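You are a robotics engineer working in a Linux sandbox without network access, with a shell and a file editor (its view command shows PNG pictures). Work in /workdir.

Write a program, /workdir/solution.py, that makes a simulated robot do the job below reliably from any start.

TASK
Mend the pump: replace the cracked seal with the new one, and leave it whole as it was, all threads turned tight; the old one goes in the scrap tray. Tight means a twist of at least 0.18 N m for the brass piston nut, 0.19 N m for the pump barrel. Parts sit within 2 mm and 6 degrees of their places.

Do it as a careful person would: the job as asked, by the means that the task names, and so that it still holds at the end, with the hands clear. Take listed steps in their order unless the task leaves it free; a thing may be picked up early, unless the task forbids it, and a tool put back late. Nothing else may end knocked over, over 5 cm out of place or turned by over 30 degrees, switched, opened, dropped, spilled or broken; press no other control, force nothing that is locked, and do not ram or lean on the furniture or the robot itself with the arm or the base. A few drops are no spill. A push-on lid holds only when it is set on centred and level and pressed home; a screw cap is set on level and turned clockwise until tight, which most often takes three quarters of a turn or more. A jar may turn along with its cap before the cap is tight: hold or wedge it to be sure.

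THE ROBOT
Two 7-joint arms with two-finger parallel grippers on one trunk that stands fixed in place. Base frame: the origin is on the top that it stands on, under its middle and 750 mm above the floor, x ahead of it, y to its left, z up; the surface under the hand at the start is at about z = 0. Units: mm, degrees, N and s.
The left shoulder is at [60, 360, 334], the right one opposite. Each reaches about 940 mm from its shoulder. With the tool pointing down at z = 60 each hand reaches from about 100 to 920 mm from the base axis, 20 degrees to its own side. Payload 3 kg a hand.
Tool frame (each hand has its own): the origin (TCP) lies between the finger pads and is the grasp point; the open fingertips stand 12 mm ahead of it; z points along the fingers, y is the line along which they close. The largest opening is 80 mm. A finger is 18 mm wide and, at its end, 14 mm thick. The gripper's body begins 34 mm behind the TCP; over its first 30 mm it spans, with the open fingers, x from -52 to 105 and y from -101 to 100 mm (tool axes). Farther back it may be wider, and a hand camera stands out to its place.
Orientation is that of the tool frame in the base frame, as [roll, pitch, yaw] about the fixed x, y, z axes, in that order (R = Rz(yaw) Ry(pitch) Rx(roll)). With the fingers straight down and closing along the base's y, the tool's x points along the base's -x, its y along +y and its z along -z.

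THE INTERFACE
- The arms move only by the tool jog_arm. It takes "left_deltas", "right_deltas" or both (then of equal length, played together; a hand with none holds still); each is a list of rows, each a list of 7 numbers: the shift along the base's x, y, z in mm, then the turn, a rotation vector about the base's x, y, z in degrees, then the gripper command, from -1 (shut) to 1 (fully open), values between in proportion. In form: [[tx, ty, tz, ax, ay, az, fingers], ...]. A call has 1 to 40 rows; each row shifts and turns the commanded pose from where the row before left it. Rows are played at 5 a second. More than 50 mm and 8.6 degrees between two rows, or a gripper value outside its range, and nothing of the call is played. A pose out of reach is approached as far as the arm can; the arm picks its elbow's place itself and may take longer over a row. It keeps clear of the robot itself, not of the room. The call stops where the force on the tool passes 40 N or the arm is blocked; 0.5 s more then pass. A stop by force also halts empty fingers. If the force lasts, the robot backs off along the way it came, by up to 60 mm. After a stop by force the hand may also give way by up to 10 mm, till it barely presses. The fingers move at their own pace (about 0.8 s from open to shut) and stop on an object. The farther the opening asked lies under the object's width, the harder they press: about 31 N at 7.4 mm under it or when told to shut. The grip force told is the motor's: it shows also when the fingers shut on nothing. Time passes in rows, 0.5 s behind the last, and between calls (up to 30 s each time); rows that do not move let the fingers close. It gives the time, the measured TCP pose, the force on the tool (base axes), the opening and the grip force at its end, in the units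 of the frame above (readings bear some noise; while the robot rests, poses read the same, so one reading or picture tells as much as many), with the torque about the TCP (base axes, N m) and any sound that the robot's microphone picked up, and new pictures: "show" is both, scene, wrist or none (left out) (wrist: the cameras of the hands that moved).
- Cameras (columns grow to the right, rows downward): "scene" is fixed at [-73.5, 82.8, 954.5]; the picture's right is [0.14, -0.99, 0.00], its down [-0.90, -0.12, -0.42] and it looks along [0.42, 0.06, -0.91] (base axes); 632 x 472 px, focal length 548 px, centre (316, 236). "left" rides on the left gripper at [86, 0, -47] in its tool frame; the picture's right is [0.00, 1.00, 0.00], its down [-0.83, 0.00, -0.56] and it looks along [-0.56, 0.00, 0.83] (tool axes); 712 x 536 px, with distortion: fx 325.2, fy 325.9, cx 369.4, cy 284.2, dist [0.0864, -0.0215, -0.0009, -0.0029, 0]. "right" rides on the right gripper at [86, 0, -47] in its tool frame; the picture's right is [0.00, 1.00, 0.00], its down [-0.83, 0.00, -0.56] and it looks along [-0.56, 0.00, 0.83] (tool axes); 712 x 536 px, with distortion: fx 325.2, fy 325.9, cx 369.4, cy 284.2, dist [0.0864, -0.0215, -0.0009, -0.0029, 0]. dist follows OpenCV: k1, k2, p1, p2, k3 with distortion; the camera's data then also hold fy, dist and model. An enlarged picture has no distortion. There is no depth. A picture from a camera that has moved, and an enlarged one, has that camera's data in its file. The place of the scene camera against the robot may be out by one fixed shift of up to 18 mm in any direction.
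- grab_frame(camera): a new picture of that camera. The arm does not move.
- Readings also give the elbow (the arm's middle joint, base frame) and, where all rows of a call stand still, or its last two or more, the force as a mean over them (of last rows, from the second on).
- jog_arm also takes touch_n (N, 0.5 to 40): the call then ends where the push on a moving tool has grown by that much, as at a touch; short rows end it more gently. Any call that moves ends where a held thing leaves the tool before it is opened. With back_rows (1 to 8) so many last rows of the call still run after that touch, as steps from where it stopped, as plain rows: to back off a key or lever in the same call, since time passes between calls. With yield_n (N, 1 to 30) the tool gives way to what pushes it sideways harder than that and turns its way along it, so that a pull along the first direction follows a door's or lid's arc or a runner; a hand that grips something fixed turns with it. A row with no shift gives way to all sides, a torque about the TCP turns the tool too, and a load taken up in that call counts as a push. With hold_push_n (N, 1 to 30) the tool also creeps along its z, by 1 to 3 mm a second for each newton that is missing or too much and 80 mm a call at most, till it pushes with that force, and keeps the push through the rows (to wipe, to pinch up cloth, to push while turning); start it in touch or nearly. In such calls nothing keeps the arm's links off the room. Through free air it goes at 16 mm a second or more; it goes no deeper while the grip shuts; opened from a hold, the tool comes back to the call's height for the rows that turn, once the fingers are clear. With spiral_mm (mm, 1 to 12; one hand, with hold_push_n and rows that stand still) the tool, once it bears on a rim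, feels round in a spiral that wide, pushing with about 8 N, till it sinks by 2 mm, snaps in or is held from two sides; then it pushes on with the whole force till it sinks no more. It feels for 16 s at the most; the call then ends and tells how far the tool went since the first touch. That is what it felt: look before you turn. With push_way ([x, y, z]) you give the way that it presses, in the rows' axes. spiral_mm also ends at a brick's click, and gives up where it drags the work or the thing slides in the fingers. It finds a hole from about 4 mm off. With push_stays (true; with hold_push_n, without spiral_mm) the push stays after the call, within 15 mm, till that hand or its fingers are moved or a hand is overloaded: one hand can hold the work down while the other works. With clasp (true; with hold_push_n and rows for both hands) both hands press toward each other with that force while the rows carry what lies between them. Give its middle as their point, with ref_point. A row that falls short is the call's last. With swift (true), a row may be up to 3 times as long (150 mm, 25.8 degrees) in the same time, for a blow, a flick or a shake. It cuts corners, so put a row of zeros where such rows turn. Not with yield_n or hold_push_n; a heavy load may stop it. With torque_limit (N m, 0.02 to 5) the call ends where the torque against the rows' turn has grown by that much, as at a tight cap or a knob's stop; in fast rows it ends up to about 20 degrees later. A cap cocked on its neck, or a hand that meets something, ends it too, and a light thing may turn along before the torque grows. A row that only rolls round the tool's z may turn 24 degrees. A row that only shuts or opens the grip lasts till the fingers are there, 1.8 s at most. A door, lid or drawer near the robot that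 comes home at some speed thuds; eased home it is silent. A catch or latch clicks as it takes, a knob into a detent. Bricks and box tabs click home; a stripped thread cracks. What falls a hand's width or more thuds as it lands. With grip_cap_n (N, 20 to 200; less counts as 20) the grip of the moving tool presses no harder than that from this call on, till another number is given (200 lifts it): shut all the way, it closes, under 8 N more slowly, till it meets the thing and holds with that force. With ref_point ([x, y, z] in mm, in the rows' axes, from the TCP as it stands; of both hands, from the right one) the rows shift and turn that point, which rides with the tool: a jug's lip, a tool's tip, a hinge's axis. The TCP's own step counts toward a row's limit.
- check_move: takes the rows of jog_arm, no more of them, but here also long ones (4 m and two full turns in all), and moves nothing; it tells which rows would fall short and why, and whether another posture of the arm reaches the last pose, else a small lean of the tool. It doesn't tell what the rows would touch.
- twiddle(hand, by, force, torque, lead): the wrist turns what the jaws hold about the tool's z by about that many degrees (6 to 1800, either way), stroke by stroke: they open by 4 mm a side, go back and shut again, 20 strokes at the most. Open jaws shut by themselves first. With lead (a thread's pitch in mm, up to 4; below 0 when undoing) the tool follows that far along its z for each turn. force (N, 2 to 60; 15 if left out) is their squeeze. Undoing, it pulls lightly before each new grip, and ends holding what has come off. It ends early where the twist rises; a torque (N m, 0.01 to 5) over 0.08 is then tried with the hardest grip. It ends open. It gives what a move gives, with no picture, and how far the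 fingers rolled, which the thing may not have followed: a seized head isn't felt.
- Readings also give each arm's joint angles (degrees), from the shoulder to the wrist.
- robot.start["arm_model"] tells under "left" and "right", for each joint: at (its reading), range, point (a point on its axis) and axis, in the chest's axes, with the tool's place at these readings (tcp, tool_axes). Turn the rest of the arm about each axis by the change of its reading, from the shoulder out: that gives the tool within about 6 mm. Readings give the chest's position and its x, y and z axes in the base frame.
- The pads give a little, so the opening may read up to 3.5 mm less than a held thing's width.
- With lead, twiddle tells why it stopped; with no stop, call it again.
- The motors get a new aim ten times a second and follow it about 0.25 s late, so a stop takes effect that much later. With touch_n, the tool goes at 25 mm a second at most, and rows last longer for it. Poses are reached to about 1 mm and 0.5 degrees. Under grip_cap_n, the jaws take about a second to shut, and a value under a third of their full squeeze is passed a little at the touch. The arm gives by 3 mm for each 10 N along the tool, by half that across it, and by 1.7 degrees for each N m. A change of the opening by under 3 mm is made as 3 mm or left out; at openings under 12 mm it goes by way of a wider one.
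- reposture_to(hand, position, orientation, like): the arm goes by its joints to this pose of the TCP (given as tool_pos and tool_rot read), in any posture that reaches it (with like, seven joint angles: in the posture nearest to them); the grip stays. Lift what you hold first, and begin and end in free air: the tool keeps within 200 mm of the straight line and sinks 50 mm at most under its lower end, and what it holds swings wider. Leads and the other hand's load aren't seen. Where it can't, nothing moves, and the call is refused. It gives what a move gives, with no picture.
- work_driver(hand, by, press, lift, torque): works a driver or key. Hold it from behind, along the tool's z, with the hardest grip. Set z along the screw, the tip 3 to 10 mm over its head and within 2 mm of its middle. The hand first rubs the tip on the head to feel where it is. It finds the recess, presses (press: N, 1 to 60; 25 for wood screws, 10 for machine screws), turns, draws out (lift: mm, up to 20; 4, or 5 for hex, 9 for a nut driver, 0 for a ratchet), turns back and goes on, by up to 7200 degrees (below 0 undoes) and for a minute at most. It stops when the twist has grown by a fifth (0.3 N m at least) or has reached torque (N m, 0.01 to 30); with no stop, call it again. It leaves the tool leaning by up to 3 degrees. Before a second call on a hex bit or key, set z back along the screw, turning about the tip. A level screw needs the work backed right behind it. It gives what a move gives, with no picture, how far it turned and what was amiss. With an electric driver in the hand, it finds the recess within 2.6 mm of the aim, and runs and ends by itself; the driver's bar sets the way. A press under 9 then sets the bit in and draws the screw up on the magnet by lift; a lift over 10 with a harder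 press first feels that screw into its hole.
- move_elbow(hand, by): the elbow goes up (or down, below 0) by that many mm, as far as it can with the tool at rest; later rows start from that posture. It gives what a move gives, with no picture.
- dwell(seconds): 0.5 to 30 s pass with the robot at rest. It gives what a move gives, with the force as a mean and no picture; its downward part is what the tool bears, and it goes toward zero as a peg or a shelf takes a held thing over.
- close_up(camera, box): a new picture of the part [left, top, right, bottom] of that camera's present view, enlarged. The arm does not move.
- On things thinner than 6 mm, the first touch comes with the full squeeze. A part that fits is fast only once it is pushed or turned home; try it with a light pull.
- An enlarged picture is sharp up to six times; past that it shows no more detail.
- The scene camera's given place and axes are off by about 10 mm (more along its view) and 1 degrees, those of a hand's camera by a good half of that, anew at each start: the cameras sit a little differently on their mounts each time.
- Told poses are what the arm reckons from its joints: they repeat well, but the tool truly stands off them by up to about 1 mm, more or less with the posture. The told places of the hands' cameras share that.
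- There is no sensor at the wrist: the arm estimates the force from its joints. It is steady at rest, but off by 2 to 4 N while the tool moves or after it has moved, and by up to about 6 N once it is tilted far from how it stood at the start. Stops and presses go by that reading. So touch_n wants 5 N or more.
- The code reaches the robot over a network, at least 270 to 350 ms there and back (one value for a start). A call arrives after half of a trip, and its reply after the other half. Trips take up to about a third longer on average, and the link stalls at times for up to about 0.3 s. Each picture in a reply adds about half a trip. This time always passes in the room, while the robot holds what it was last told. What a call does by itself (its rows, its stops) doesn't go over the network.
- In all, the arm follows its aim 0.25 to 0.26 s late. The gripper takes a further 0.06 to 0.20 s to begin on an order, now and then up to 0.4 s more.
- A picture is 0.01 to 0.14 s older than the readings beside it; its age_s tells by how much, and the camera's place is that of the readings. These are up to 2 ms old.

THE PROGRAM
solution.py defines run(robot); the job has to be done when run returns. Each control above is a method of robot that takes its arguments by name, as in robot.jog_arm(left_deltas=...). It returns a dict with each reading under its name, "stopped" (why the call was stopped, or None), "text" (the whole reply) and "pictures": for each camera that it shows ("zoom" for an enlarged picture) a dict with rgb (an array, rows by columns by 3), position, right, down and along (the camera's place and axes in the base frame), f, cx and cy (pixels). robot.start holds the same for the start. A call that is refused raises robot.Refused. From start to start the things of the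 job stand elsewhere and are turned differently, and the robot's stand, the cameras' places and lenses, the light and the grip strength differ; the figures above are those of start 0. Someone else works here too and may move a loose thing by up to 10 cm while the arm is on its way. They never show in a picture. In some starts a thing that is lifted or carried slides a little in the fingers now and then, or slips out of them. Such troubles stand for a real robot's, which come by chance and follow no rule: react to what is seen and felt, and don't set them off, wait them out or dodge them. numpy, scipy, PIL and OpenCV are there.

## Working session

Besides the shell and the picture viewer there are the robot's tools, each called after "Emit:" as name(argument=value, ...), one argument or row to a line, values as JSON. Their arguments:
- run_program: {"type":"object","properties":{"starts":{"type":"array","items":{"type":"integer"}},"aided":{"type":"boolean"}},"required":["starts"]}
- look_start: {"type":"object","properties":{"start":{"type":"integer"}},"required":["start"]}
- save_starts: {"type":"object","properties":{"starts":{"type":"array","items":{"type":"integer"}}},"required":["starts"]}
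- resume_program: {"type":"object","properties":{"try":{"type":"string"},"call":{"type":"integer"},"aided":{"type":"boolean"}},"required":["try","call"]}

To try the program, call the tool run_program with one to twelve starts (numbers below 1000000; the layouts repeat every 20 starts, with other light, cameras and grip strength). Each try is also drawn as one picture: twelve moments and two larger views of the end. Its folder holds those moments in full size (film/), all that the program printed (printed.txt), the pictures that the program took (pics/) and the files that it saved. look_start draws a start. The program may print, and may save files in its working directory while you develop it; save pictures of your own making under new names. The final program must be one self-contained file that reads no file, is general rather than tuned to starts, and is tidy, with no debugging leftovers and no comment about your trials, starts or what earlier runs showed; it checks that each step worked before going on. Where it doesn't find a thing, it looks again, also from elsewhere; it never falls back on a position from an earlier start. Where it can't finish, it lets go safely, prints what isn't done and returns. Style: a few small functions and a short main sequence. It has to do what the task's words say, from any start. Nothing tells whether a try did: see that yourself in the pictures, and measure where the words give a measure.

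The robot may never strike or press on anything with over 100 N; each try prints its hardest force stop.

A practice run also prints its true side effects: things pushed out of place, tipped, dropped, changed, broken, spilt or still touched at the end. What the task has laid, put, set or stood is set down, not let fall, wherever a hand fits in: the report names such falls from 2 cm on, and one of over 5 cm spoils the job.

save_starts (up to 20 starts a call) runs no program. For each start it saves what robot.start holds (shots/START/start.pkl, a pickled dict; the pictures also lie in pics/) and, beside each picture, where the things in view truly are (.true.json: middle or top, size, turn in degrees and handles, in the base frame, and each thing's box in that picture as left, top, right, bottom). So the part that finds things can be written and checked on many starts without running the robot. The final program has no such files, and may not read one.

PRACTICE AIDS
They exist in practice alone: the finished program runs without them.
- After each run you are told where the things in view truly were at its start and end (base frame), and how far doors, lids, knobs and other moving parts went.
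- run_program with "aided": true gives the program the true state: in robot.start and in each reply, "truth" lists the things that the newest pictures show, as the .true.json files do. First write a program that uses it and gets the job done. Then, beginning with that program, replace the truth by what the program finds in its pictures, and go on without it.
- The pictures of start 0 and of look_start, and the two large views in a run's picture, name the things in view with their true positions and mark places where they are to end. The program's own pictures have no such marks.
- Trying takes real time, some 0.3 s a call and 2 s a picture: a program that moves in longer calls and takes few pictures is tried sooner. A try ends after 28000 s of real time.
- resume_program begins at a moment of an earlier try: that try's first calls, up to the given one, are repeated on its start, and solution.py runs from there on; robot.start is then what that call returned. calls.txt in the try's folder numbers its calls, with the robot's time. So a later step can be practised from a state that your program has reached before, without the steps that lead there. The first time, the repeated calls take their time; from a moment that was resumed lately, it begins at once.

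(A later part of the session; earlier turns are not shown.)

```bash
cd /workdir && ls tmp; cat tmp/exp013.py | head -80; cat runs/013_start15/printed.txt | cut -c1-200 | head -150
```

```text
a.png
col.py
exp011.py
exp012.py
exp013.py
f1.png
f15.png
f18.png
log.txt
m0.png
m1.png
m12.png
m18.png
m2.png
m6.png
prof.py
sv.py
import sys, re; sys.path.insert(0, '/workdir')
from lib import *
P = np.array([355., 110.])
def G(w): return float(np.clip(w / 40 - 1, -1, 1))
def yaw_of(A, name):
    r = A.robot.close_up(camera=A.side, box=[250, 250, 450, 400])
    for t in r['truth']:
        if name in t['name']: return t['yaw'], t['foot_top_z'][0]
def still(A, n=4): return [[0, 0, 0, 0, 0, 0, A.grip]] * n
def regrip(A, width, w, dz):
    rows = [[0, 0, dz, 0, 0, 0, A.grip], [0, 0, 0, 0, 0, 0, G(width + 9)]]
    A.grip = G(width + 9); rows += A.roll_rows(w - A.wrist())
    A.grip = -1; rows += [[0, 0, 0, 0, 0, 0, -1]]
    return rows
def brief(A, tag, name=None):
    m = A.rot.as_matrix(); r = A.r
    keys = ('clock', 'left_', 'right_', 'chest', 'right joints')
    txt = ' | '.join(l for l in r['text'].split('\n') if not l.startswith(keys))
    print(tag, 't=%.0f z=%.1f yaw=%.0f Tz=%.2f Fz=%.1f w=%.1f g=%.0f' % (r['clock'], A.pos[2], np.degrees(np.arctan2(-m[1, 0], -m[0, 0])), A.torque[2], A.force[2], A.width, r[A.side + '_finger_force']), yaw_of(A, name) if name else '', txt[:330])
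def unscrew(A, name, width, pitch):
    for k in range(14):
        A.jog(regrip(A, width, -75, 0 if k == 0 else -4 + pitch * 0.72) + A.roll_rows(260))
        z0 = A.pos[2]
        A.go(A.aim + [0, 0, 4])
        if A.pos[2] - z0 > 2.5: print('free after', k + 1); return True

def Y(A): return yaw_of(A, 'nut')[0]
def loosen(A):
    for k in range(5):
        y0 = Y(A)
        A.jog(regrip(A, 24.5, -75, 0) + A.roll_rows(120), grip_cap_n=200)
        y = Y(A)
        print('  loosen', y0, '->', y)
        if (y - y0) % 360 > 40 and (y - y0) % 360 < 300: return y
def study(A, cap):
    print('cap', cap)
    loosen(A)
    out = []
    for k in range(3):
        A.jog(regrip(A, 24.5, 185, 0) + A.roll_rows(-260), grip_cap_n=cap); out.append(Y(A))
    print(' fast', out, 'grip', A.r['right_finger_force']); out = []
    A.jog(regrip(A, 24.5, 185, 0))
    for k in range(2):
        A.jog(A.roll_rows(-120, 4)); out.append(Y(A))
    print(' slow 4', out); out = []
    A.jog(regrip(A, 24.5, 185, 0))
    for k in range(2):
        A.jog(A.roll_rows(-40, 1)); out.append(Y(A))
    print(' slow 1', out); out = []
    for k in range(6):
        A.jog(regrip(A, 24.5, 100 + 5 * k, 0) + A.roll_rows(-25, 3)); out.append(Y(A))
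    print(' regrips', out)
def curve(A):
    y = loosen(A)
    A.jog(regrip(A, 24.5, 120, 0))
    y = Y(A)
    A.jog(A.roll_rows(-((y + 90) % 360 - 66)))
    out = []
    for k in range(34):
        A.jog(A.roll_rows(-3) + still(A, 2)); out.append((Y(A), A.torque[2], A.width))
    print('curve', ' '.join('%d:%.2f:%.1f' % o for o in out))
def run(robot):
    L = Arm(robot, 'left'); R = Arm(robot, 'right')
    L.take(robot.reposture_to(hand='left', position=[280, 590, 400], orientation=[180, 0, 180], like=[-45, -40, 0, 145, 0, 75, -45]))
    R.to([*P, 260], w=-75); R.to([*P, 160]); R.to([*P, 118], step=20)
    if not unscrew(R, 'barrel', 51, 2): return
    B = (200, 130)
    if R.to([*P, 215], step=15)['stopped']: print('slipped'); return
    R.to([*B, 215]); R.to([*B, 100]); R.to([*B, 75], touch_n=6, step=3)
    R.fingers(75); R.to([*B, 160]); R.fingers(36)
    R.to([*P, 160], w=-75); R.to([*P, 115], step=20)
    study(R, 200)
    if R.r['right_finger_force'] > 35: study(R, 25)
    curve(R); curve(R)
    R.fingers(60); R.to([*P, 200])
free after 5
   >> right joints allow a turn about the tool's z of: [320.0, -80.0] | stopped in row 6 (right hand): the force on the tool changed by as much as was asked; the commanded pose now lies on the row's l
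cap 200
  loosen -90.0 -> -90.0
  loosen -90.0 -> -90.0
  loosen -90.0 -> -89.0
  loosen -89.0 -> -80.0
  loosen -80.0 -> 30.0
 fast [-89.0, -90.0, -91.0] grip 25.5
 slow 4 [-91.0, -91.0]
 slow 1 [-91.0, -91.0]
 regrips [-91.0, -91.0, -92.0, -92.0, -92.0, -92.0]
  loosen -92.0 -> -92.0
  loosen -92.0 -> -91.0
  loosen -91.0 -> -91.0
  loosen -91.0 -> -91.0
  loosen -91.0 -> -91.0
   >> right hand out of reach, approached as far as the arm can: row 13 (row 13: the arm would meet the robot's body; short by 0.0 mm and 15.0 degrees) | right joints allow a turn about the tool's z o
   >> right hand out of reach, approached as far as the arm can: row 1 (row 1: the arm would meet the robot's body; short by 0.0 mm and 3.0 degrees) | right joints allow a turn about the tool's z of: 
   >> right hand out of reach, approached as far as the arm can: row 1 (row 1: the arm would meet the robot's body; short by 0.0 mm and 3.0 degrees) | right joints allow a turn about the tool's z of: 
   >> right hand out of reach, approached as far as the arm can: row 1 (row 1: the arm would meet the robot's body; short by 0.0 mm and 3.0 degrees) | right joints allow a turn about the tool's z of: 
   >> right hand out of reach, approached as far as the arm can: row 1 (row 1: the arm would meet the robot's body; short by 0.0 mm and 3.0 degrees) | right joints allow a turn about the tool's z of: 
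   >> right hand out of reach, approached as far as the arm can: row 1 (row 1: the arm would meet the robot's body; short by 0.0 mm and 3.0 degrees) | right joints allow a turn about the tool's z of: 
   >> right hand out of reach, approached as far as the arm can: row 1 (row 1: the arm would meet the robot's body; short by 0.0 mm and 3.0 degrees) | right joints allow a turn about the tool's z of: 
   >> right hand out of reach, approached as far as the arm can: row 1 (row 1: the arm would meet the robot's body; short by 0.0 mm and 3.0 degrees) | right joints allow a turn about the tool's z of: 
   >> right hand out of reach, approached as far as the arm can: row 1 (row 1: the arm would meet the robot's body; short by 0.0 mm and 3.0 degrees) | right joints allow a turn about the tool's z of: 
   >> right hand out of reach, approached as far as the arm can: row 1 (row 1: the arm would meet the robot's body; short by 0.0 mm and 3.0 degrees) | right joints allow a turn about the tool's z of: 
   >> right hand out of reach, approached as far as the arm can: row 1 (row 1: the arm would meet the robot's body; short by 0.0 mm and 3.0 degrees) | right joints allow a turn about the tool's z of: 
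   >> right hand out of reach, approached as far as the arm can: row 1 (row 1: the arm would meet the robot's body; short by 0.0 mm and 3.0 degrees) | right joints allow a turn about the tool's z of: 
   >> right hand out of reach, approached as far as the arm can: row 1 (row 1: the arm would meet the robot's body; short by 0.0 mm and 3.0 degrees) | right joints allow a turn about the tool's z of: 
   >> right hand out of reach, approached as far as the arm can: row 1 (row 1: the arm would meet the robot's body; short by 0.0 mm and 3.0 degrees) | right joints allow a turn about the tool's z of: 
   >> right hand out of reach, approached as far as the arm can: row 1 (row 1: the arm would meet the robot's body; short by 0.0 mm and 3.0 degrees) | right joints allow a turn about the tool's z of: 
   >> right hand out of reach, approached as far as the arm can: row 1 (row 1: the arm would meet the robot's body; short by 0.0 mm and 3.0 degrees) | right joints allow a turn about the tool's z of: 
   >> right hand out of reach, approached as far as the arm can: row 1 (row 1: the arm would meet the robot's body; short by 0.0 mm and 3.0 degrees) | right joints allow a turn about the tool's z of: 
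   >> right hand out of reach, approached as far as the arm can: row 1 (row 1: the arm would meet the robot's body; short by 0.0 mm and 3.0 degrees) | right joints allow a turn about the tool's z of: 
   >> right hand out of reach, approached as far as the arm can: row 1 (row 1: the arm would meet the robot's body; short by 0.0 mm and 3.0 degrees) | right joints allow a turn about the tool's z of: 
   >> right hand out of reach, approached as far as the arm can: row 1 (row 1: the arm would meet the robot's body; short by 0.0 mm and 3.0 degrees) | right joints allow a turn about the tool's z of: 
   >> right hand out of reach, approached as far as the arm can: row 1 (row 1: the arm would meet the robot's body; short by 0.0 mm and 3.0 degrees) | right joints allow a turn about the tool's z of: 
   >> right hand out of reach, approached as far as the arm can: row 1 (row 1: the arm would meet the robot's body; short by 0.0 mm and 3.0 degrees) | right joints allow a turn about the tool's z of: 
   >> right hand out of reach, approached as far as the arm can: row 1 (row 1: the arm would meet the robot's body; short by 0.0 mm and 3.0 degrees) | right joints allow a turn about the tool's z of: 
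   >> right hand out of reach, approached as far as the arm can: row 1 (row 1: the arm would meet the robot's body; short by 0.0 mm and 3.0 degrees) | right joints allow a turn about the tool's z of: 
   >> right hand out of reach, approached as far as the arm can: row 1 (row 1: the arm would meet the robot's body; short by 0.0 mm and 3.0 degrees) | right joints allow a turn about the tool's z of: 
   >> right hand out of reach, approached as far as the arm can: row 1 (row 1: the arm would meet the robot's body; short by 0.0 mm and 3.0 degrees) | right joints allow a turn about the tool's z of: 
   >> right hand out of reach, approached as far as the arm can: row 1 (row 1: the arm would meet the robot's body; short by 0.0 mm and 3.0 degrees) | right joints allow a turn about the tool's z of: 
   >> right hand out of reach, approached as far as the arm can: row 1 (row 1: the arm would meet the robot's body; short by 0.0 mm and 3.0 degrees) | right joints allow a turn about the tool's z of: 
   >> right hand out of reach, approached as far as the arm can: row 1 (row 1: the arm would meet the robot's body; short by 0.0 mm and 3.0 degrees) | right joints allow a turn about the tool's z of: 
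   >> right hand out of reach, approached as far as the arm can: row 1 (row 1: the arm would meet the robot's body; short by 0.0 mm and 3.0 degrees) | right joints allow a turn about the tool's z of: 
   >> right hand out of reach, approached as far as the arm can: row 1 (row 1: the arm would meet the robot's body; short by 0.0 mm and 3.0 degrees) | right joints allow a turn about the tool's z of: 
   >> right hand out of reach, approached as far as the arm can: row 1 (row 1: the arm would meet the robot's body; short by 0.0 mm and 3.0 degrees) | right joints allow a turn about the tool's z of: 
   >> right hand out of reach, approached as far as the arm can: row 1 (row 1: the arm would meet the robot's body; short by 0.0 mm and 3.0 degrees) | right joints allow a turn about the tool's z of: 
   >> right hand out of reach, approached as far as the arm can: row 1 (row 1: the arm would meet the robot's body; short by 0.0 mm and 3.0 degrees) | right joints allow a turn about the tool's z of: 
   >> right hand out of reach, approached as far as the arm can: row 1 (row 1: the arm would meet the robot's body; short by 0.0 mm and 3.0 degrees) | right joints allow a turn about the tool's z of: 
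curve -92:0.19:24.3 -92:0.09:24.3 -92:0.08:24.3 -92:0.17:24.3 -92:0.11:24.3 -92:0.12:24.3 -92:0.07:24.3 -92:0.11:24.3 -92:0.17:24.3 -92:0.16:24.3 -92:0.09:24.3 -92:0.14:24.3 -92:0.15:24.3 -92:0.11:24.
  loosen -92.0 -> -92.0
  loosen -92.0 -> -92.0
  loosen -92.0 -> -92.0
  loosen -92.0 -> -92.0
  loosen -92.0 -> -91.0
   >> right hand out of reach, approached as far as the arm can: row 13 (row 13: the arm would meet the robot's body; short by 0.0 mm and 15.0 degrees) | right joints allow a turn about the tool's z o
   >> right hand out of reach, approached as far as the arm can: row 1 (row 1: the arm would meet the robot's body; short by 0.0 mm and 3.0 degrees) | right joints allow a turn about the tool's z of: 
   >> right hand out of reach, approached as far as the arm can: row 1 (row 1: the arm would meet the robot's body; short by 0.0 mm and 3.0 degrees) | right joints allow a turn about the tool's z of: 
   >> right hand out of reach, approached as far as the arm can: row 1 (row 1: the arm would meet the robot's body; short by 0.0 mm and 3.0 degrees) | right joints allow a turn about the tool's z of: 
   >> right hand out of reach, approached as far as the arm can: row 1 (row 1: the arm would meet the robot's body; short by 0.0 mm and 3.0 degrees) | right joints allow a turn about the tool's z of: 
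   >> right hand out of reach, approached as far as the arm can: row 1 (row 1: the arm would meet the robot's body; short by 0.0 mm and 3.0 degrees) | right joints allow a turn about the tool's z of: 
   >> right hand out of reach, approached as far as the arm can: row 1 (row 1: the arm would meet the robot's body; short by 0.0 mm and 3.0 degrees) | right joints allow a turn about the tool's z of: 
   >> right hand out of reach, approached as far as the arm can: row 1 (row 1: the arm would meet the robot's body; short by 0.0 mm and 3.0 degrees) | right joints allow a turn about the tool's z of: 
   >> right hand out of reach, approached as far as the arm can: row 1 (row 1: the arm would meet the robot's body; short by 0.0 mm and 3.0 degrees) | right joints allow a turn about the tool's z of: 
   >> right hand out of reach, approached as far as the arm can: row 1 (row 1: the arm would meet the robot's body; short by 0.0 mm and 3.0 degrees) | right joints allow a turn about the tool's z of: 
   >> right hand out of reach, approached as far as the arm can: row 1 (row 1: the arm would meet the robot's body; short by 0.0 mm and 3.0 degrees) | right joints allow a turn about the tool's z of: 
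   >> right hand out of reach, approached as far as the arm can: row 1 (row 1: the arm would meet the robot's body; short by 0.0 mm and 3.0 degrees) | right joints allow a turn about the tool's z of: 
   >> right hand out of reach, approached as far as the arm can: row 1 (row 1: the arm would meet the robot's body; short by 0.0 mm and 3.0 degrees) | right joints allow a turn about the tool's z of: 
   >> right hand out of reach, approached as far as the arm can: row 1 (row 1: the arm would meet the robot's body; short by 0.0 mm and 3.0 degrees) | right joints allow a turn about the tool's z of: 
   >> right hand out of reach, approached as far as the arm can: row 1 (row 1: the arm would meet the robot's body; short by 0.0 mm and 3.0 degrees) | right joints allow a turn about the tool's z of: 
   >> right hand out of reach, approached as far as the arm can: row 1 (row 1: the arm would meet the robot's body; short by 0.0 mm and 3.0 degrees) | right joints allow a turn about the tool's z of: 
   >> right hand out of reach, approached as far as the arm can: row 1 (row 1: the arm would meet the robot's body; short by 0.0 mm and 3.0 degrees) | right joints allow a turn about the tool's z of: 
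   >> right hand out of reach, approached as far as the arm can: row 1 (row 1: the arm would meet the robot's body; short by 0.0 mm and 3.0 degrees) | right joints allow a turn about the tool's z of: 
   >> right hand out of reach, approached as far as the arm can: row 1 (row 1: the arm would meet the robot's body; short by 0.0 mm and 3.0 degrees) | right joints allow a turn about the tool's z of: 
   >> right hand out of reach, approached as far as the arm can: row 1 (row 1: the arm would meet the robot's body; short by 0.0 mm and 3.0 degrees) | right joints allow a turn about the tool's z of: 
   >> right hand out of reach, approached as far as the arm can: row 1 (row 1: the arm would meet the robot's body; short by 0.0 mm and 3.0 degrees) | right joints allow a turn about the tool's z of: 
   >> right hand out of reach, approached as far as the arm can: row 1 (row 1: the arm would meet the robot's body; short by 0.0 mm and 3.0 degrees) | right joints allow a turn about the tool's z of: 
   >> right hand out of reach, approached as far as the arm can: row 1 (row 1: the arm would meet the robot's body; short by 0.0 mm and 3.0 degrees) | right joints allow a turn about the tool's z of: 
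   >> right hand out of reach, approached as far as the arm can: row 1 (row 1: the arm would meet the robot's body; short by 0.0 mm and 3.0 degrees) | right joints allow a turn about the tool's z of: 
   >> right hand out of reach, approached as far as the arm can: row 1 (row 1: the arm would meet the robot's body; short by 0.0 mm and 3.0 degrees) | right joints allow a turn about the tool's z of: 
   >> right hand out of reach, approached as far as the arm can: row 1 (row 1: the arm would meet the robot's body; short by 0.0 mm and 3.0 degrees) | right joints allow a turn about the tool's z of: 
   >> right hand out of reach, approached as far as the arm can: row 1 (row 1: the arm would meet the robot's body; short by 0.0 mm and 3.0 degrees) | right joints allow a turn about the tool's z of: 
   >> right hand out of reach, approached as far as the arm can: row 1 (row 1: the arm would meet the robot's body; short by 0.0 mm and 3.0 degrees) | right joints allow a turn about the tool's z of: 
   >> right hand out of reach, approached as far as the arm can: row 1 (row 1: the arm would meet the robot's body; short by 0.0 mm and 3.0 degrees) | right joints allow a turn about the tool's z of: 
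   >> right hand out of reach, approached as far as the arm can: row 1 (row 1: the arm would meet the robot's body; short by 0.0 mm and 3.0 degrees) | right joints allow a turn about the tool's z of: 
   >> right hand out of reach, approached as far as the arm can: row 1 (row 1: the arm would meet the robot's body; short by 0.0 mm and 3.0 degrees) | right joints allow a turn about the tool's z of: 
   >> right hand out of reach, approached as far as the arm can: row 1 (row 1: the arm would meet the robot's body; short by 0.0 mm and 3.0 degrees) | right joints allow a turn about the tool's z of: 
   >> right hand out of reach, approached as far as the arm can: row 1 (row 1: the arm would meet the robot's body; short by 0.0 mm and 3.0 degrees) | right joints allow a turn about the tool's z of: 
   >> right hand out of reach, approached as far as the arm can: row 1 (row 1: the arm would meet the robot's body; short by 0.0 mm and 3.0 degrees) | right joints allow a turn about the tool's z of: 
curve -92:0.10:24.3 -92:0.05:24.3 -92:0.04:24.3 -92:-0.07:24.3 -92:-0.07:24.3 -92:-0.08:24.3 -92:-0.04:24.3 -92:0.05:24.3 -92:-0.06:24.3 -92:-0.04:24.3 -92:-0.03:24.3 -92:-0.08:24.3 -92:0.07:24.3 -92:
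   >> right hand out of reach, approached as far as the arm can: row 2 (row 2: the arm would meet the robot's body; short by 16.0 mm and 0.0 degrees) | right joints allow a turn about the tool's z of:
```

```bash
cd /workdir && for r in 013_start3 013_start18 012_start1 012_start18; do echo == $r; grep -v '>>' runs/$r/printed.txt | cut -c1-520 | head -48; done
```

```text
== 013_start3
free after 5
cap 200
  loosen -90.0 -> -6.0
 fast [-91.0, -91.0, -91.0] grip 31.6
 slow 4 [-91.0, -92.0]
 slow 1 [-92.0, -92.0]
 regrips [-92.0, -92.0, -92.0, -92.0, -92.0, -92.0]
  loosen -92.0 -> -92.0
  loosen -92.0 -> -92.0
  loosen -92.0 -> -92.0
  loosen -92.0 -> -92.0
  loosen -92.0 -> -91.0
curve -92:0.30:24.2 -92:0.31:24.2 -92:0.26:24.2 -92:0.33:24.2 -92:0.23:24.2 -92:0.24:24.2 -92:0.25:24.2 -92:0.33:24.2 -92:0.27:24.2 -92:0.22:24.2 -92:0.21:24.2 -92:0.22:24.2 -92:0.28:24.2 -92:0.24:24.2 -92:0.19:24.2 -92:0.21:24.2 -92:0.32:24.2 -92:0.20:24.2 -92:0.27:24.2 -92:0.21:24.2 -92:0.22:24.2 -92:0.20:24.2 -92:0.24:24.2 -92:0.23:24.2 -92:0.18:24.2 -92:0.19:24.2 -92:0.31:24.2 -92:0.28:24.2 -92:0.15:24.2 -92:0.21:24.2 -92:0.22:24.2 -92:0.25:24.2 -92:0.24:24.2 -92:0.27:24.2
  loosen -92.0 -> -92.0
  loosen -92.0 -> -92.0
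  loosen -92.0 -> -92.0
  loosen -92.0 -> -92.0
  loosen -92.0 -> -91.0
curve -92:0.22:24.2 -92:0.11:24.2 -92:0.16:24.2 -92:0.04:24.2 -92:0.06:24.2 -92:0.05:24.2 -92:0.10:24.2 -92:-0.02:24.2 -92:0.06:24.2 -92:0.04:24.2 -92:0.06:24.2 -92:-0.01:24.2 -92:0.05:24.2 -92:0.10:24.2 -92:0.08:24.2 -92:0.05:24.2 -92:0.05:24.2 -92:0.05:24.2 -92:0.12:24.2 -92:0.09:24.2 -92:0.02:24.2 -92:0.04:24.2 -92:0.02:24.2 -92:0.10:24.2 -92:0.10:24.2 -92:0.09:24.2 -92:0.04:24.2 -92:0.11:24.2 -92:0.05:24.2 -92:0.08:24.2 -92:0.10:24.2 -92:0.03:24.2 -92:0.09:24.2 -92:0.08:23.9
== 013_start18
free after 5
cap 200
  loosen -90.0 -> 30.0
 fast [-96.0, -96.0, -98.0] grip 43.3
 slow 4 [-98.0, -98.0]
 slow 1 [-98.0, -99.0]
 regrips [-99.0, -99.0, -99.0, -99.0, -99.0, -99.0]
cap 25
  loosen -99.0 -> -99.0
  loosen -99.0 -> -99.0
  loosen -99.0 -> -99.0
  loosen -99.0 -> -99.0
  loosen -99.0 -> -99.0
 fast [-99.0, -99.0, -99.0] grip 24.7
 slow 4 [-99.0, -99.0]
 slow 1 [-99.0, -99.0]
 regrips [-99.0, -99.0, -100.0, -100.0, -100.0, -100.0]
  loosen -100.0 -> -99.0
  loosen -99.0 -> -99.0
  loosen -99.0 -> -99.0
  loosen -99.0 -> -99.0
  loosen -99.0 -> -99.0
curve -100:0.14:23.5 -100:0.03:23.5 -100:0.00:23.5 -100:-0.03:23.5 -100:0.03:23.5 -100:-0.07:23.5 -100:0.00:23.5 -100:-0.05:23.5 -100:-0.07:23.5 -100:-0.01:23.5 -100:-0.04:23.5 -100:0.06:23.5 -100:0.04:23.5 -100:-0.04:23.5 -100:0.09:23.5 -100:-0.05:23.5 -100:0.07:23.5 -100:-0.08:23.5 -100:0.02:23.5 -100:0.08:23.5 -100:0.07:23.5 -100:-0.04:23.5 -100:0.07:23.5 -100:-0.05:23.5 -100:0.05:23.5 -100:-0.06:23.5 -100:-0.04:23.5 -100:0.06:23.5 -100:0.03:23.5 -100:0.05:23.5 -100:0.09:23.5 -100:-0.07:23.5 -100:-0.07:23.5 -100
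  loosen -100.0 -> -100.0
  loosen -100.0 -> -100.0
  loosen -100.0 -> -100.0
  loosen -100.0 -> -100.0
  loosen -100.0 -> -99.0
curve -100:0.25:23.5 -100:0.10:23.5 -100:0.22:23.5 -100:0.03:23.5 -100:0.03:23.5 -100:0.19:23.5 -100:0.05:23.5 -100:0.14:23.5 -100:0.10:23.5 -100:-0.02:23.5 -100:0.11:23.5 -100:0.05:23.5 -100:0.09:23.5 -100:0.15:23.5 -100:0.15:23.5 -100:0.13:23.5 -100:-0.02:23.5 -100:0.00:23.5 -100:0.14:23.5 -100:0.11:23.5 -100:0.14:23.5 -100:0.19:23.5 -100:-0.02:23.5 -100:0.01:23.5 -100:0.13:23.5 -100:0.06:23.5 -100:0.16:23.5 -100:0.05:23.5 -100:0.02:23.5 -100:0.17:23.5 -100:-0.01:23.5 -100:0.01:23.5 -100:0.00:23.5 -100:0.14:23.5
== 012_start1
gripped t=13 z=118.6 yaw=-17 Tz=-0.04 Fz=2.0 w=50.6 g=27 (-90.0, 30.0) 
rest rows [np.float64(-0.03), np.float64(-0.03), np.float64(-0.03), np.float64(-0.02), np.float64(0.0)]
dwell [np.float64(0.0), np.float64(0.01), np.float64(0.01), np.float64(0.03)]
undone t=38 z=119.6 yaw=-117 Tz=-0.22 Fz=-1.0 w=50.0 g=25 (164.0, 31.0) 
twiddle t=68 z=117.8 yaw=83 Tz=-0.05 Fz=-0.2 w=64.5 g=0 (-83.0, 30.0) fingers rolled: 234.0 | strokes: 4 | stopped: the twist at the wrist rose to the torque asked for
undone t=75 z=119.0 yaw=-117 Tz=0.07 Fz=1.3 w=51.0 g=27 (177.0, 31.0) 
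slow limit t=85 z=116.7 yaw=-17 Tz=0.21 Fz=2.0 w=51.0 g=27  
  rest t=88 z=116.8 yaw=-17 Tz=0.19 Fz=-0.9 w=51.0 g=27 (-83.0, 30.0) 
slow limit t=95 z=119.6 yaw=-118 Tz=-0.33 Fz=-0.2 w=50.0 g=27  stopped in row 2 (right hand): the torque grew by the amount asked; the commanded pose is now the measured one
  rest t=97 z=119.6 yaw=-118 Tz=-0.35 Fz=-0.8 w=50.0 g=27 (-85.0, 30.0) 
slow limit t=98 z=119.7 yaw=-120 Tz=-0.23 Fz=0.9 w=50.0 g=27  stopped in row 2 (right hand): the torque grew by the amount asked; the commanded pose is now the measured one
  rest t=100 z=119.7 yaw=-120 Tz=-0.27 Fz=0.9 w=50.0 g=27 (-87.0, 30.0) 
slow limit t=102 z=119.7 yaw=-122 Tz=-0.19 Fz=-1.8 w=50.0 g=27  stopped in row 2 (right hand): the torque grew by the amount asked; the commanded pose is now the measured one
  rest t=103 z=119.7 yaw=-122 Tz=-0.22 Fz=-1.6 w=50.0 g=26 (-88.0, 30.0) 
regripped t=108 z=119.4 yaw=-117 Tz=-0.17 Fz=-1.3 w=50.4 g=27 (-88.0, 30.0) 
  step t=111 z=119.4 yaw=-124 Tz=0.69 Fz=-1.5 w=50.0 g=26 (-90.0, 30.0) 
  step t=114 z=119.4 yaw=-132 Tz=0.43 Fz=-1.5 w=50.6 g=27 (-90.0, 30.0) 
  step t=116 z=119.3 yaw=-140 Tz=0.12 Fz=-1.8 w=50.6 g=26 (-90.0, 30.0) 
  step t=119 z=119.3 yaw=-148 Tz=0.56 Fz=-0.4 w=50.0 g=25 (-90.0, 30.0) 
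  step t=122 z=119.2 yaw=-156 Tz=0.51 Fz=-0.7 w=50.8 g=27 (-90.0, 30.0) 
  step t=124 z=119.4 yaw=-165 Tz=-0.04 Fz=1.2 w=50.4 g=26 (-90.0, 30.0) 
  step t=127 z=119.3 yaw=-172 Tz=0.61 Fz=0.8 w=50.2 g=26 (-90.0, 30.0) 
  step t=130 z=119.3 yaw=180 Tz=0.19 Fz=1.4 w=50.8 g=28 (-90.0, 30.0) 
  step t=132 z=119.2 yaw=171 Tz=0.02 Fz=1.8 w=50.2 g=26 (-90.0, 30.0) 
  step t=136 z=119.3 yaw=164 Tz=0.50 Fz=1.1 w=50.4 g=27 (-90.0, 30.0) 
  step t=138 z=119.3 yaw=156 Tz=0.12 Fz=1.0 w=50.8 g=27 (-90.0, 30.0) 
  step t=141 z=119.7 yaw=147 Tz=0.05 Fz=-0.7 w=50.0 g=25 (-90.0, 30.0) 
  step t=143 z=120.0 yaw=140 Tz=0.47 Fz=-0.3 w=50.6 g=27 (-90.0, 30.0) 
  step t=147 z=120.0 yaw=132 Tz=0.23 Fz=0.5 w=50.6 g=27 (-90.0, 30.0) 
free after 5
gripped t=212 z=143.1 yaw=-18 Tz=0.00 Fz=0.5 w=11.8 g=27 None stops so far: 1, the hardest at 40 N
rest rows [np.float64(0.02), np.float64(0.04), np.float64(0.05), np.float64(0.05), np.float64(0.04)]
dwell [np.float64(0.06), np.float64(0.04), np.float64(0.04), np.float64(0.05)]
undone t=238 z=143.9 yaw=-117 Tz=0.00 Fz=-0.3 w=10.7 g=28 None stops so far: 1, the hardest at 40 N
twiddle t=269 z=141.4 yaw=118 Tz=-0.12 Fz=-2.3 w=18.7 g=0 None stops so far: 1, the hardest at 40 N | fingers rolled: 400.0 | strokes: 4
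undone t=277 z=142.5 yaw=-117 Tz=0.01 Fz=3.7 w=10.7 g=27 None stops so far: 1, the hardest at 40 N
slow limit t=286 z=141.1 yaw=-17 Tz=-0.07 Fz=0.8 w=10.7 g=27  stops so far: 1, the hardest at 40 N
  rest t=287 z=141.1 yaw=-17 Tz=-0.09 Fz=0.9 w=10.7 g=27 None stops so far: 1, the hardest at 40 N
slow limit t=302 z=141.1 yaw=-17 Tz=-0.15 Fz=0.1 w=10.7 g=27  stops so far: 1, the hardest at 40 N
  rest t=304 z=141.1 yaw=-17 Tz=-0.13 Fz=-2.3 w=10.7 g=27 None stops so far: 1, the hardest at 40 N
slow limit t=317 z=143.5 yaw=-17 Tz=-0.12 Fz=3.5 w=6.5 g=27  stops so far: 1, the hardest at 40 N
  rest t=319 z=143.5 yaw=-17 Tz=-0.13 Fz=3.4 w=6.5 g=27 None stops so far: 1, the hardest at 40 N
slow limit t=331 z=142.8 yaw=-17 Tz=-0.05 Fz=2.3 w=6.3 g=27  stops so far: 1, the hardest at 40 N
  rest t=333 z=142.8 yaw=-17 Tz=-0.08 Fz=2.3 w=6.3 g=27 None stops so far: 1, the hardest at 40 N
regripped t=340 z=141.8 yaw=-117 Tz=-0.04 Fz=-0.6 w=11.5 g=27 None stops so far: 1, the hardest at 40 N
  step t=343 z=141.7 yaw=-125 Tz=0.08 Fz=-0.5 w=11.8 g=27 None stops so far: 1, the hardest at 40 N
  step t=345 z=141.5 yaw=-133 Tz=-0.14 Fz=-2.2 w=12.0 g=27 None stops so far: 1, the hardest at 40 N
  step t=348 z=141.6 yaw=-141 Tz=0.01 Fz=-0.5 w=11.8 g=27 None stops so far: 1, the hardest at 40 N
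== 012_start18
gripped t=13 z=117.9 yaw=-17 Tz=0.15 Fz=1.8 w=50.9 g=43 (-90.0, 30.0) 
rest rows [np.float64(0.18), np.float64(0.18), np.float64(0.18), np.float64(0.2), np.float64(0.21)]
dwell [np.float64(0.21), np.float64(0.21), np.float64(0.23), np.float64(0.25)]
undone t=38 z=118.8 yaw=-117 Tz=-0.11 Fz=2.2 w=50.9 g=43 (170.0, 31.0) 
twiddle t=68 z=117.4 yaw=80 Tz=0.03 Fz=0.8 w=64.8 g=0 (-85.0, 30.0) fingers rolled: 234.0 | strokes: 4 | stopped: the twist at the wrist rose to the torque asked for
undone t=75 z=118.4 yaw=-117 Tz=-0.15 Fz=4.6 w=50.9 g=43 (176.0, 31.0) 
slow limit t=80 z=117.1 yaw=-148 Tz=-0.04 Fz=0.5 w=50.9 g=43  stopped in row 5 (right hand): the torque grew by the amount asked; the commanded pose is now the measured one
  rest t=81 z=117.1 yaw=-148 Tz=-0.05 Fz=0.7 w=50.9 g=43 (145.0, 31.0) 
slow limit t=86 z=116.7 yaw=101 Tz=-0.07 Fz=1.5 w=50.9 g=43  stopped in row 13 (right hand): the torque grew by the amount asked; the commanded pose is now the measured one
  rest t=87 z=116.7 yaw=101 Tz=-0.10 Fz=1.8 w=50.9 g=43 (35.0, 31.0) 
slow limit t=91 z=116.5 yaw=29 Tz=0.24 Fz=1.1 w=50.9 g=43  stopped in row 8 (right hand): the torque grew by the amount asked; the commanded pose is now the measured one
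  rest t=92 z=116.5 yaw=29 Tz=0.22 Fz=1.1 w=50.9 g=43 (-38.0, 30.0) 
slow limit t=95 z=116.3 yaw=-17 Tz=0.33 Fz=0.3 w=50.9 g=43  
  rest t=96 z=116.3 yaw=-17 Tz=0.27 Fz=-0.2 w=50.9 g=43 (-83.0, 30.0) 
regripped t=104 z=116.3 yaw=-117 Tz=-0.10 Fz=0.4 w=50.2 g=43 (-83.0, 30.0) 
  step t=106 z=116.4 yaw=-124 Tz=0.64 Fz=0.8 w=49.9 g=43 (-90.0, 30.0) 
  step t=109 z=116.7 yaw=-131 Tz=1.25 Fz=1.1 w=50.9 g=43 (-90.0, 30.0) 
  step t=111 z=117.0 yaw=-140 Tz=0.83 Fz=2.2 w=50.9 g=43 (-90.0, 30.0) 
  step t=114 z=117.2 yaw=-147 Tz=1.16 Fz=4.5 w=50.2 g=43 (-90.0, 30.0) 
  step t=116 z=117.4 yaw=-155 Tz=0.91 Fz=4.8 w=50.9 g=43 (-90.0, 30.0) 
  step t=119 z=117.6 yaw=-164 Tz=0.66 Fz=5.8 w=50.6 g=43 (-90.0, 30.0) 
  step t=121 z=117.8 yaw=-170 Tz=1.66 Fz=5.9 w=50.2 g=43 (-90.0, 30.0) 
  step t=124 z=118.0 yaw=-179 Tz=1.01 Fz=3.1 w=50.9 g=43 (-90.0, 30.0) 
  step t=126 z=118.4 yaw=172 Tz=0.47 Fz=6.0 w=50.4 g=43 (-90.0, 30.0) 
  step t=129 z=118.0 yaw=165 Tz=0.80 Fz=6.0 w=50.6 g=43 (-90.0, 30.0) 
  step t=131 z=118.0 yaw=156 Tz=0.82 Fz=5.8 w=50.9 g=43 (-90.0, 30.0) 
  step t=134 z=118.2 yaw=148 Tz=0.21 Fz=5.7 w=50.2 g=43 (-90.0, 30.0) 
  step t=136 z=118.4 yaw=141 Tz=1.23 Fz=4.8 w=50.6 g=43 (-90.0, 30.0) 
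  step t=138 z=118.6 yaw=132 Tz=0.78 Fz=6.6 w=50.9 g=43 (-90.0, 30.0) 
free after 5
gripped t=202 z=114.5 yaw=-17 Tz=-0.15 Fz=3.0 w=23.5 g=43 (-90.0, 90.0) 
rest rows [np.float64(-0.22), np.float64(-0.23), np.float64(-0.01), np.float64(-0.14), np.float64(-0.2)]
dwell [np.float64(-0.04), np.float64(-0.11), np.float64(-0.11), np.float64(-0.1)]
undone t=226 z=115.2 yaw=-117 Tz=0.02 Fz=0.2 w=23.5 g=43 (171.0, 91.0) 
twiddle t=262 z=113.5 yaw=-21 Tz=-0.11 Fz=0.8 w=38.6 g=0 (-76.0, 90.0) fingers rolled: 400.0 | strokes: 5
undone t=268 z=114.2 yaw=-117 Tz=0.05 Fz=0.8 w=23.5 g=43 (171.0, 91.0) 
slow limit t=277 z=113.6 yaw=-4 Tz=-0.20 Fz=1.5 w=23.5 g=42  stopped in row 27 (right hand): the torque grew by the amount asked; the commanded pose is now the measured one
  rest t=279 z=113.6 yaw=-3 Tz=-0.01 Fz=1.2 w=23.5 g=43 (-75.0, 90.0) 
slow limit t=286 z=113.6 yaw=-153 Tz=-0.07 Fz=1.0 w=23.5 g=44  stopped in row 6 (right hand): the torque grew by the amount asked; the commanded pose is now the measured one
  rest t=288 z=113.6 yaw=-153 Tz=0.01 Fz=0.9 w=23.5 g=42 (-80.0, 90.0) 
slow limit t=290 z=113.6 yaw=-154 Tz=0.06 Fz=2.5 w=23.5 g=43  stopped in row 2 (right hand): the torque grew by the amount asked; the commanded pose is now the measured one
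  rest t=291 z=113.6 yaw=-154 Tz=0.15 Fz=2.0 w=23.5 g=43 (-80.0, 90.0) 
slow limit t=293 z=113.6 yaw=-154 Tz=0.00 Fz=1.4 w=23.5 g=43  stopped in row 2 (right hand): the torque grew by the amount asked; the commanded pose is now the measured one
  rest t=294 z=113.6 yaw=-154 Tz=-0.25 Fz=0.7 w=23.5 g=42 (-82.0, 90.0) 
regripped t=299 z=113.9 yaw=-117 Tz=0.01 Fz=2.9 w=23.5 g=43 (-82.0, 90.0) 
  step t=301 z=113.8 yaw=-124 Tz=0.29 Fz=1.7 w=23.8 g=43 (-82.0, 90.0) 
  step t=304 z=113.8 yaw=-132 Tz=0.20 Fz=1.8 w=24.2 g=43 (-83.0, 90.0) 
  step t=306 z=113.6 yaw=-140 Tz=0.22 Fz=3.1 w=24.2 g=43 (-83.0, 90.0) 
```

```bash
cd /workdir && grep -v '>>' runs/012_start18/printed.txt | cut -c1-120 | tail -n +46 | head -20; sed -n '/^def study/,$p' tmp/exp012.py | head -50; for r in 011_start1 011_start18; do grep -E 'nut|barrel' runs/$r/printed.txt | grep -E '^ +(brass|pump)' | tail -40 | awk '!s[$0]++' | tail -22; done
```

```text
  step t=301 z=113.8 yaw=-124 Tz=0.29 Fz=1.7 w=23.8 g=43 (-82.0, 90.0) 
  step t=304 z=113.8 yaw=-132 Tz=0.20 Fz=1.8 w=24.2 g=43 (-83.0, 90.0) 
  step t=306 z=113.6 yaw=-140 Tz=0.22 Fz=3.1 w=24.2 g=43 (-83.0, 90.0) 
  step t=309 z=113.6 yaw=-149 Tz=-0.09 Fz=1.2 w=23.8 g=43 (-83.0, 90.0) 
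  step t=311 z=113.6 yaw=-156 Tz=0.37 Fz=2.0 w=23.5 g=43 (-83.0, 90.0) 
  step t=314 z=113.5 yaw=-164 Tz=0.35 Fz=1.9 w=24.0 g=44 (-83.0, 90.0) 
  step t=316 z=113.5 yaw=-173 Tz=0.11 Fz=3.6 w=24.5 g=43 (-83.0, 90.0) 
  step t=319 z=113.3 yaw=179 Tz=-0.12 Fz=3.6 w=24.0 g=43 (-83.0, 90.0) 
  step t=321 z=113.2 yaw=171 Tz=-0.21 Fz=1.7 w=23.5 g=43 (-83.0, 90.0) 
  step t=324 z=113.2 yaw=164 Tz=0.69 Fz=1.0 w=23.8 g=43 (-83.0, 90.0) 
  step t=326 z=113.2 yaw=156 Tz=0.02 Fz=1.3 w=24.2 g=43 (-83.0, 90.0) 
  step t=329 z=113.5 yaw=147 Tz=0.17 Fz=3.0 w=24.2 g=43 (-83.0, 90.0) 
  step t=332 z=113.5 yaw=139 Tz=0.09 Fz=2.2 w=24.0 g=43 (-83.0, 90.0) 
  step t=334 z=113.6 yaw=132 Tz=0.31 Fz=4.3 w=23.5 g=43 (-83.0, 90.0) 
def study(A, name, width, pitch):
    A.jog(regrip(A, width, -75, 0)); A.jog(still(A)); brief(A, 'gripped', name)
    T = []
    for i in range(5): A.jog(still(A, 5)); T.append(A.torque[2])
    print('rest rows', T); T = []
    for i in range(4): A.take(A.robot.dwell(seconds=2)); T.append(A.torque[2])
    print('dwell', T)
    A.jog(A.roll_rows(260) + still(A)); brief(A, 'undone', name)
    A.jog(regrip(A, width, 100, 0))
    A.take(A.robot.twiddle(hand=A.side, by=400, force=25, torque=0.3, lead=pitch)); A.sync(); A.grip = G(A.width); brief(A, 'twiddle', name)
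    A.jog(regrip(A, width, -75, 0) + A.roll_rows(260)+ still(A)); brief(A, 'undone', name)
    A.jog(regrip(A, width, 185, 0))
    for i in range(4):
        if A.wrist() < -40: A.jog(regrip(A, width, 185, 0))
        A.jog(A.roll_rows(-75 - A.wrist(), 10), torque_limit=0.25); brief(A, 'slow limit')
        A.jog(still(A)); brief(A, '  rest', name)
    A.jog(regrip(A, width, 185, 0)); A.jog(still(A)); brief(A, 'regripped', name)
    for i in range(14):
        A.jog(A.roll_rows(-8, 4) + still(A)); brief(A, '  step', name)
def run(robot):
    L = Arm(robot, 'left'); R = Arm(robot, 'right')
    L.take(robot.reposture_to(hand='left', position=[280, 590, 400], orientation=[180, 0, 180], like=[-45, -40, 0, 145, 0, 75, -45]))
    R.to([*P, 260], 0); R.to([*P, 160]); R.to([*P, 118], step=20)
    study(R, 'barrel', 51, 2)
    if not unscrew(R, 'barrel', 51, 2): return
    B = (200, 130)
    R.to([*P, 215], step=15); R.to([*B, 215], 60); R.to([*B, 100]); R.to([*B, 75], touch_n=6, step=3)
    R.fingers(75); R.to([*B, 160]); R.fingers(36)
    R.to([*P, 160], 0); R.to([*P, 114.5], step=20)
    study(R, 'nut', 24.5, 1)
    R.fingers(60); R.to([*P, 200])
      brass piston nut [355.0, 110.0, 103.0] yaw -46.0 tilt 0 [90.0, 116.0]
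      brass piston nut [355.0, 110.0, 148.0] yaw 63.0 tilt 0 [134.0, 161.0]
      brass piston nut [250.0, 260.0, 13.0] yaw -90.0 tilt 0 [0.0, 26.0]
      brass piston nut [354.0, 109.0, 134.0] yaw 63.0 tilt 0 [120.0, 147.0]
      brass piston nut [355.0, 110.0, 108.0] yaw 163.0 tilt 0 [95.0, 121.0]
      brass piston nut [355.0, 110.0, 108.0] yaw 151.0 tilt 0 [95.0, 121.0]
      brass piston nut [355.0, 110.0, 108.0] yaw 145.0 tilt 0 [95.0, 121.0]
      brass piston nut [355.0, 110.0, 108.0] yaw 139.0 tilt 0 [95.0, 121.0]
      brass piston nut [355.0, 110.0, 108.0] yaw 133.0 tilt 0 [95.0, 121.0]
      brass piston nut [355.0, 110.0, 108.0] yaw 127.0 tilt 0 [95.0, 121.0]
      brass piston nut [355.0, 110.0, 108.0] yaw 121.0 tilt 0 [95.0, 121.0]
      brass piston nut [355.0, 110.0, 108.0] yaw 115.0 tilt 0 [95.0, 121.0]
      pump barrel [201.0, 129.0, 54.0] yaw -60.0 tilt 0 [0.0, 108.0]
      pump barrel [353.0, 109.0, 181.0] yaw 123.0 tilt 0 [127.0, 236.0]
      pump barrel [355.0, 110.0, 88.0] yaw -139.0 tilt 0 [34.0, 142.0]
      pump barrel [355.0, 110.0, 88.0] yaw -159.0 tilt 0 [34.0, 142.0]
      pump barrel [355.0, 110.0, 88.0] yaw -165.0 tilt 0 [34.0, 142.0]
      pump barrel [355.0, 110.0, 88.0] yaw -171.0 tilt 0 [34.0, 142.0]
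      pump barrel [355.0, 110.0, 87.0] yaw -177.0 tilt 0 [33.0, 141.0]
      pump barrel [355.0, 110.0, 87.0] yaw 177.0 tilt 0 [33.0, 141.0]
      pump barrel [355.0, 110.0, 87.0] yaw 171.0 tilt 0 [33.0, 141.0]
      pump barrel [355.0, 110.0, 87.0] yaw 165.0 tilt 0 [33.0, 141.0]
      brass piston nut [355.0, 110.0, 104.0] yaw 171.0 tilt 0 [91.0, 117.0]
      brass piston nut [354.0, 109.0, 149.0] yaw 89.0 tilt 0 [136.0, 162.0]
      brass piston nut [251.0, 261.0, 13.0] yaw -64.0 tilt 0 [0.0, 26.0]
      brass piston nut [354.0, 109.0, 139.0] yaw 89.0 tilt 0 [126.0, 152.0]
      brass piston nut [355.0, 110.0, 108.0] yaw -169.0 tilt 0 [95.0, 121.0]
      brass piston nut [355.0, 110.0, 108.0] yaw -68.0 tilt 0 [95.0, 121.0]
      brass piston nut [355.0, 110.0, 107.0] yaw 164.0 tilt 0 [94.0, 120.0]
      brass piston nut [355.0, 110.0, 107.0] yaw 158.0 tilt 0 [94.0, 120.0]
      brass piston nut [355.0, 110.0, 107.0] yaw 152.0 tilt 0 [94.0, 120.0]
      brass piston nut [355.0, 110.0, 107.0] yaw 146.0 tilt 0 [94.0, 120.0]
      brass piston nut [355.0, 110.0, 107.0] yaw 140.0 tilt 0 [94.0, 120.0]
      brass piston nut [355.0, 110.0, 107.0] yaw 134.0 tilt 0 [94.0, 120.0]
      brass piston nut [355.0, 110.0, 107.0] yaw 128.0 tilt 0 [94.0, 120.0]
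      pump barrel [201.0, 129.0, 54.0] yaw -51.0 tilt 0 [0.0, 108.0]
      pump barrel [353.0, 109.0, 182.0] yaw 131.0 tilt 1 [128.0, 236.0]
      pump barrel [355.0, 110.0, 88.0] yaw 44.0 tilt 0 [34.0, 142.0]
      pump barrel [355.0, 110.0, 88.0] yaw 38.0 tilt 0 [34.0, 142.0]
      pump barrel [355.0, 110.0, 88.0] yaw 32.0 tilt 0 [34.0, 142.0]
      pump barrel [355.0, 110.0, 88.0] yaw 26.0 tilt 0 [34.0, 142.0]
      pump barrel [355.0, 110.0, 88.0] yaw 20.0 tilt 0 [34.0, 142.0]
      pump barrel [355.0, 110.0, 88.0] yaw 14.0 tilt 0 [34.0, 142.0]
      pump barrel [355.0, 110.0, 88.0] yaw 8.0 tilt 0 [34.0, 142.0]
```

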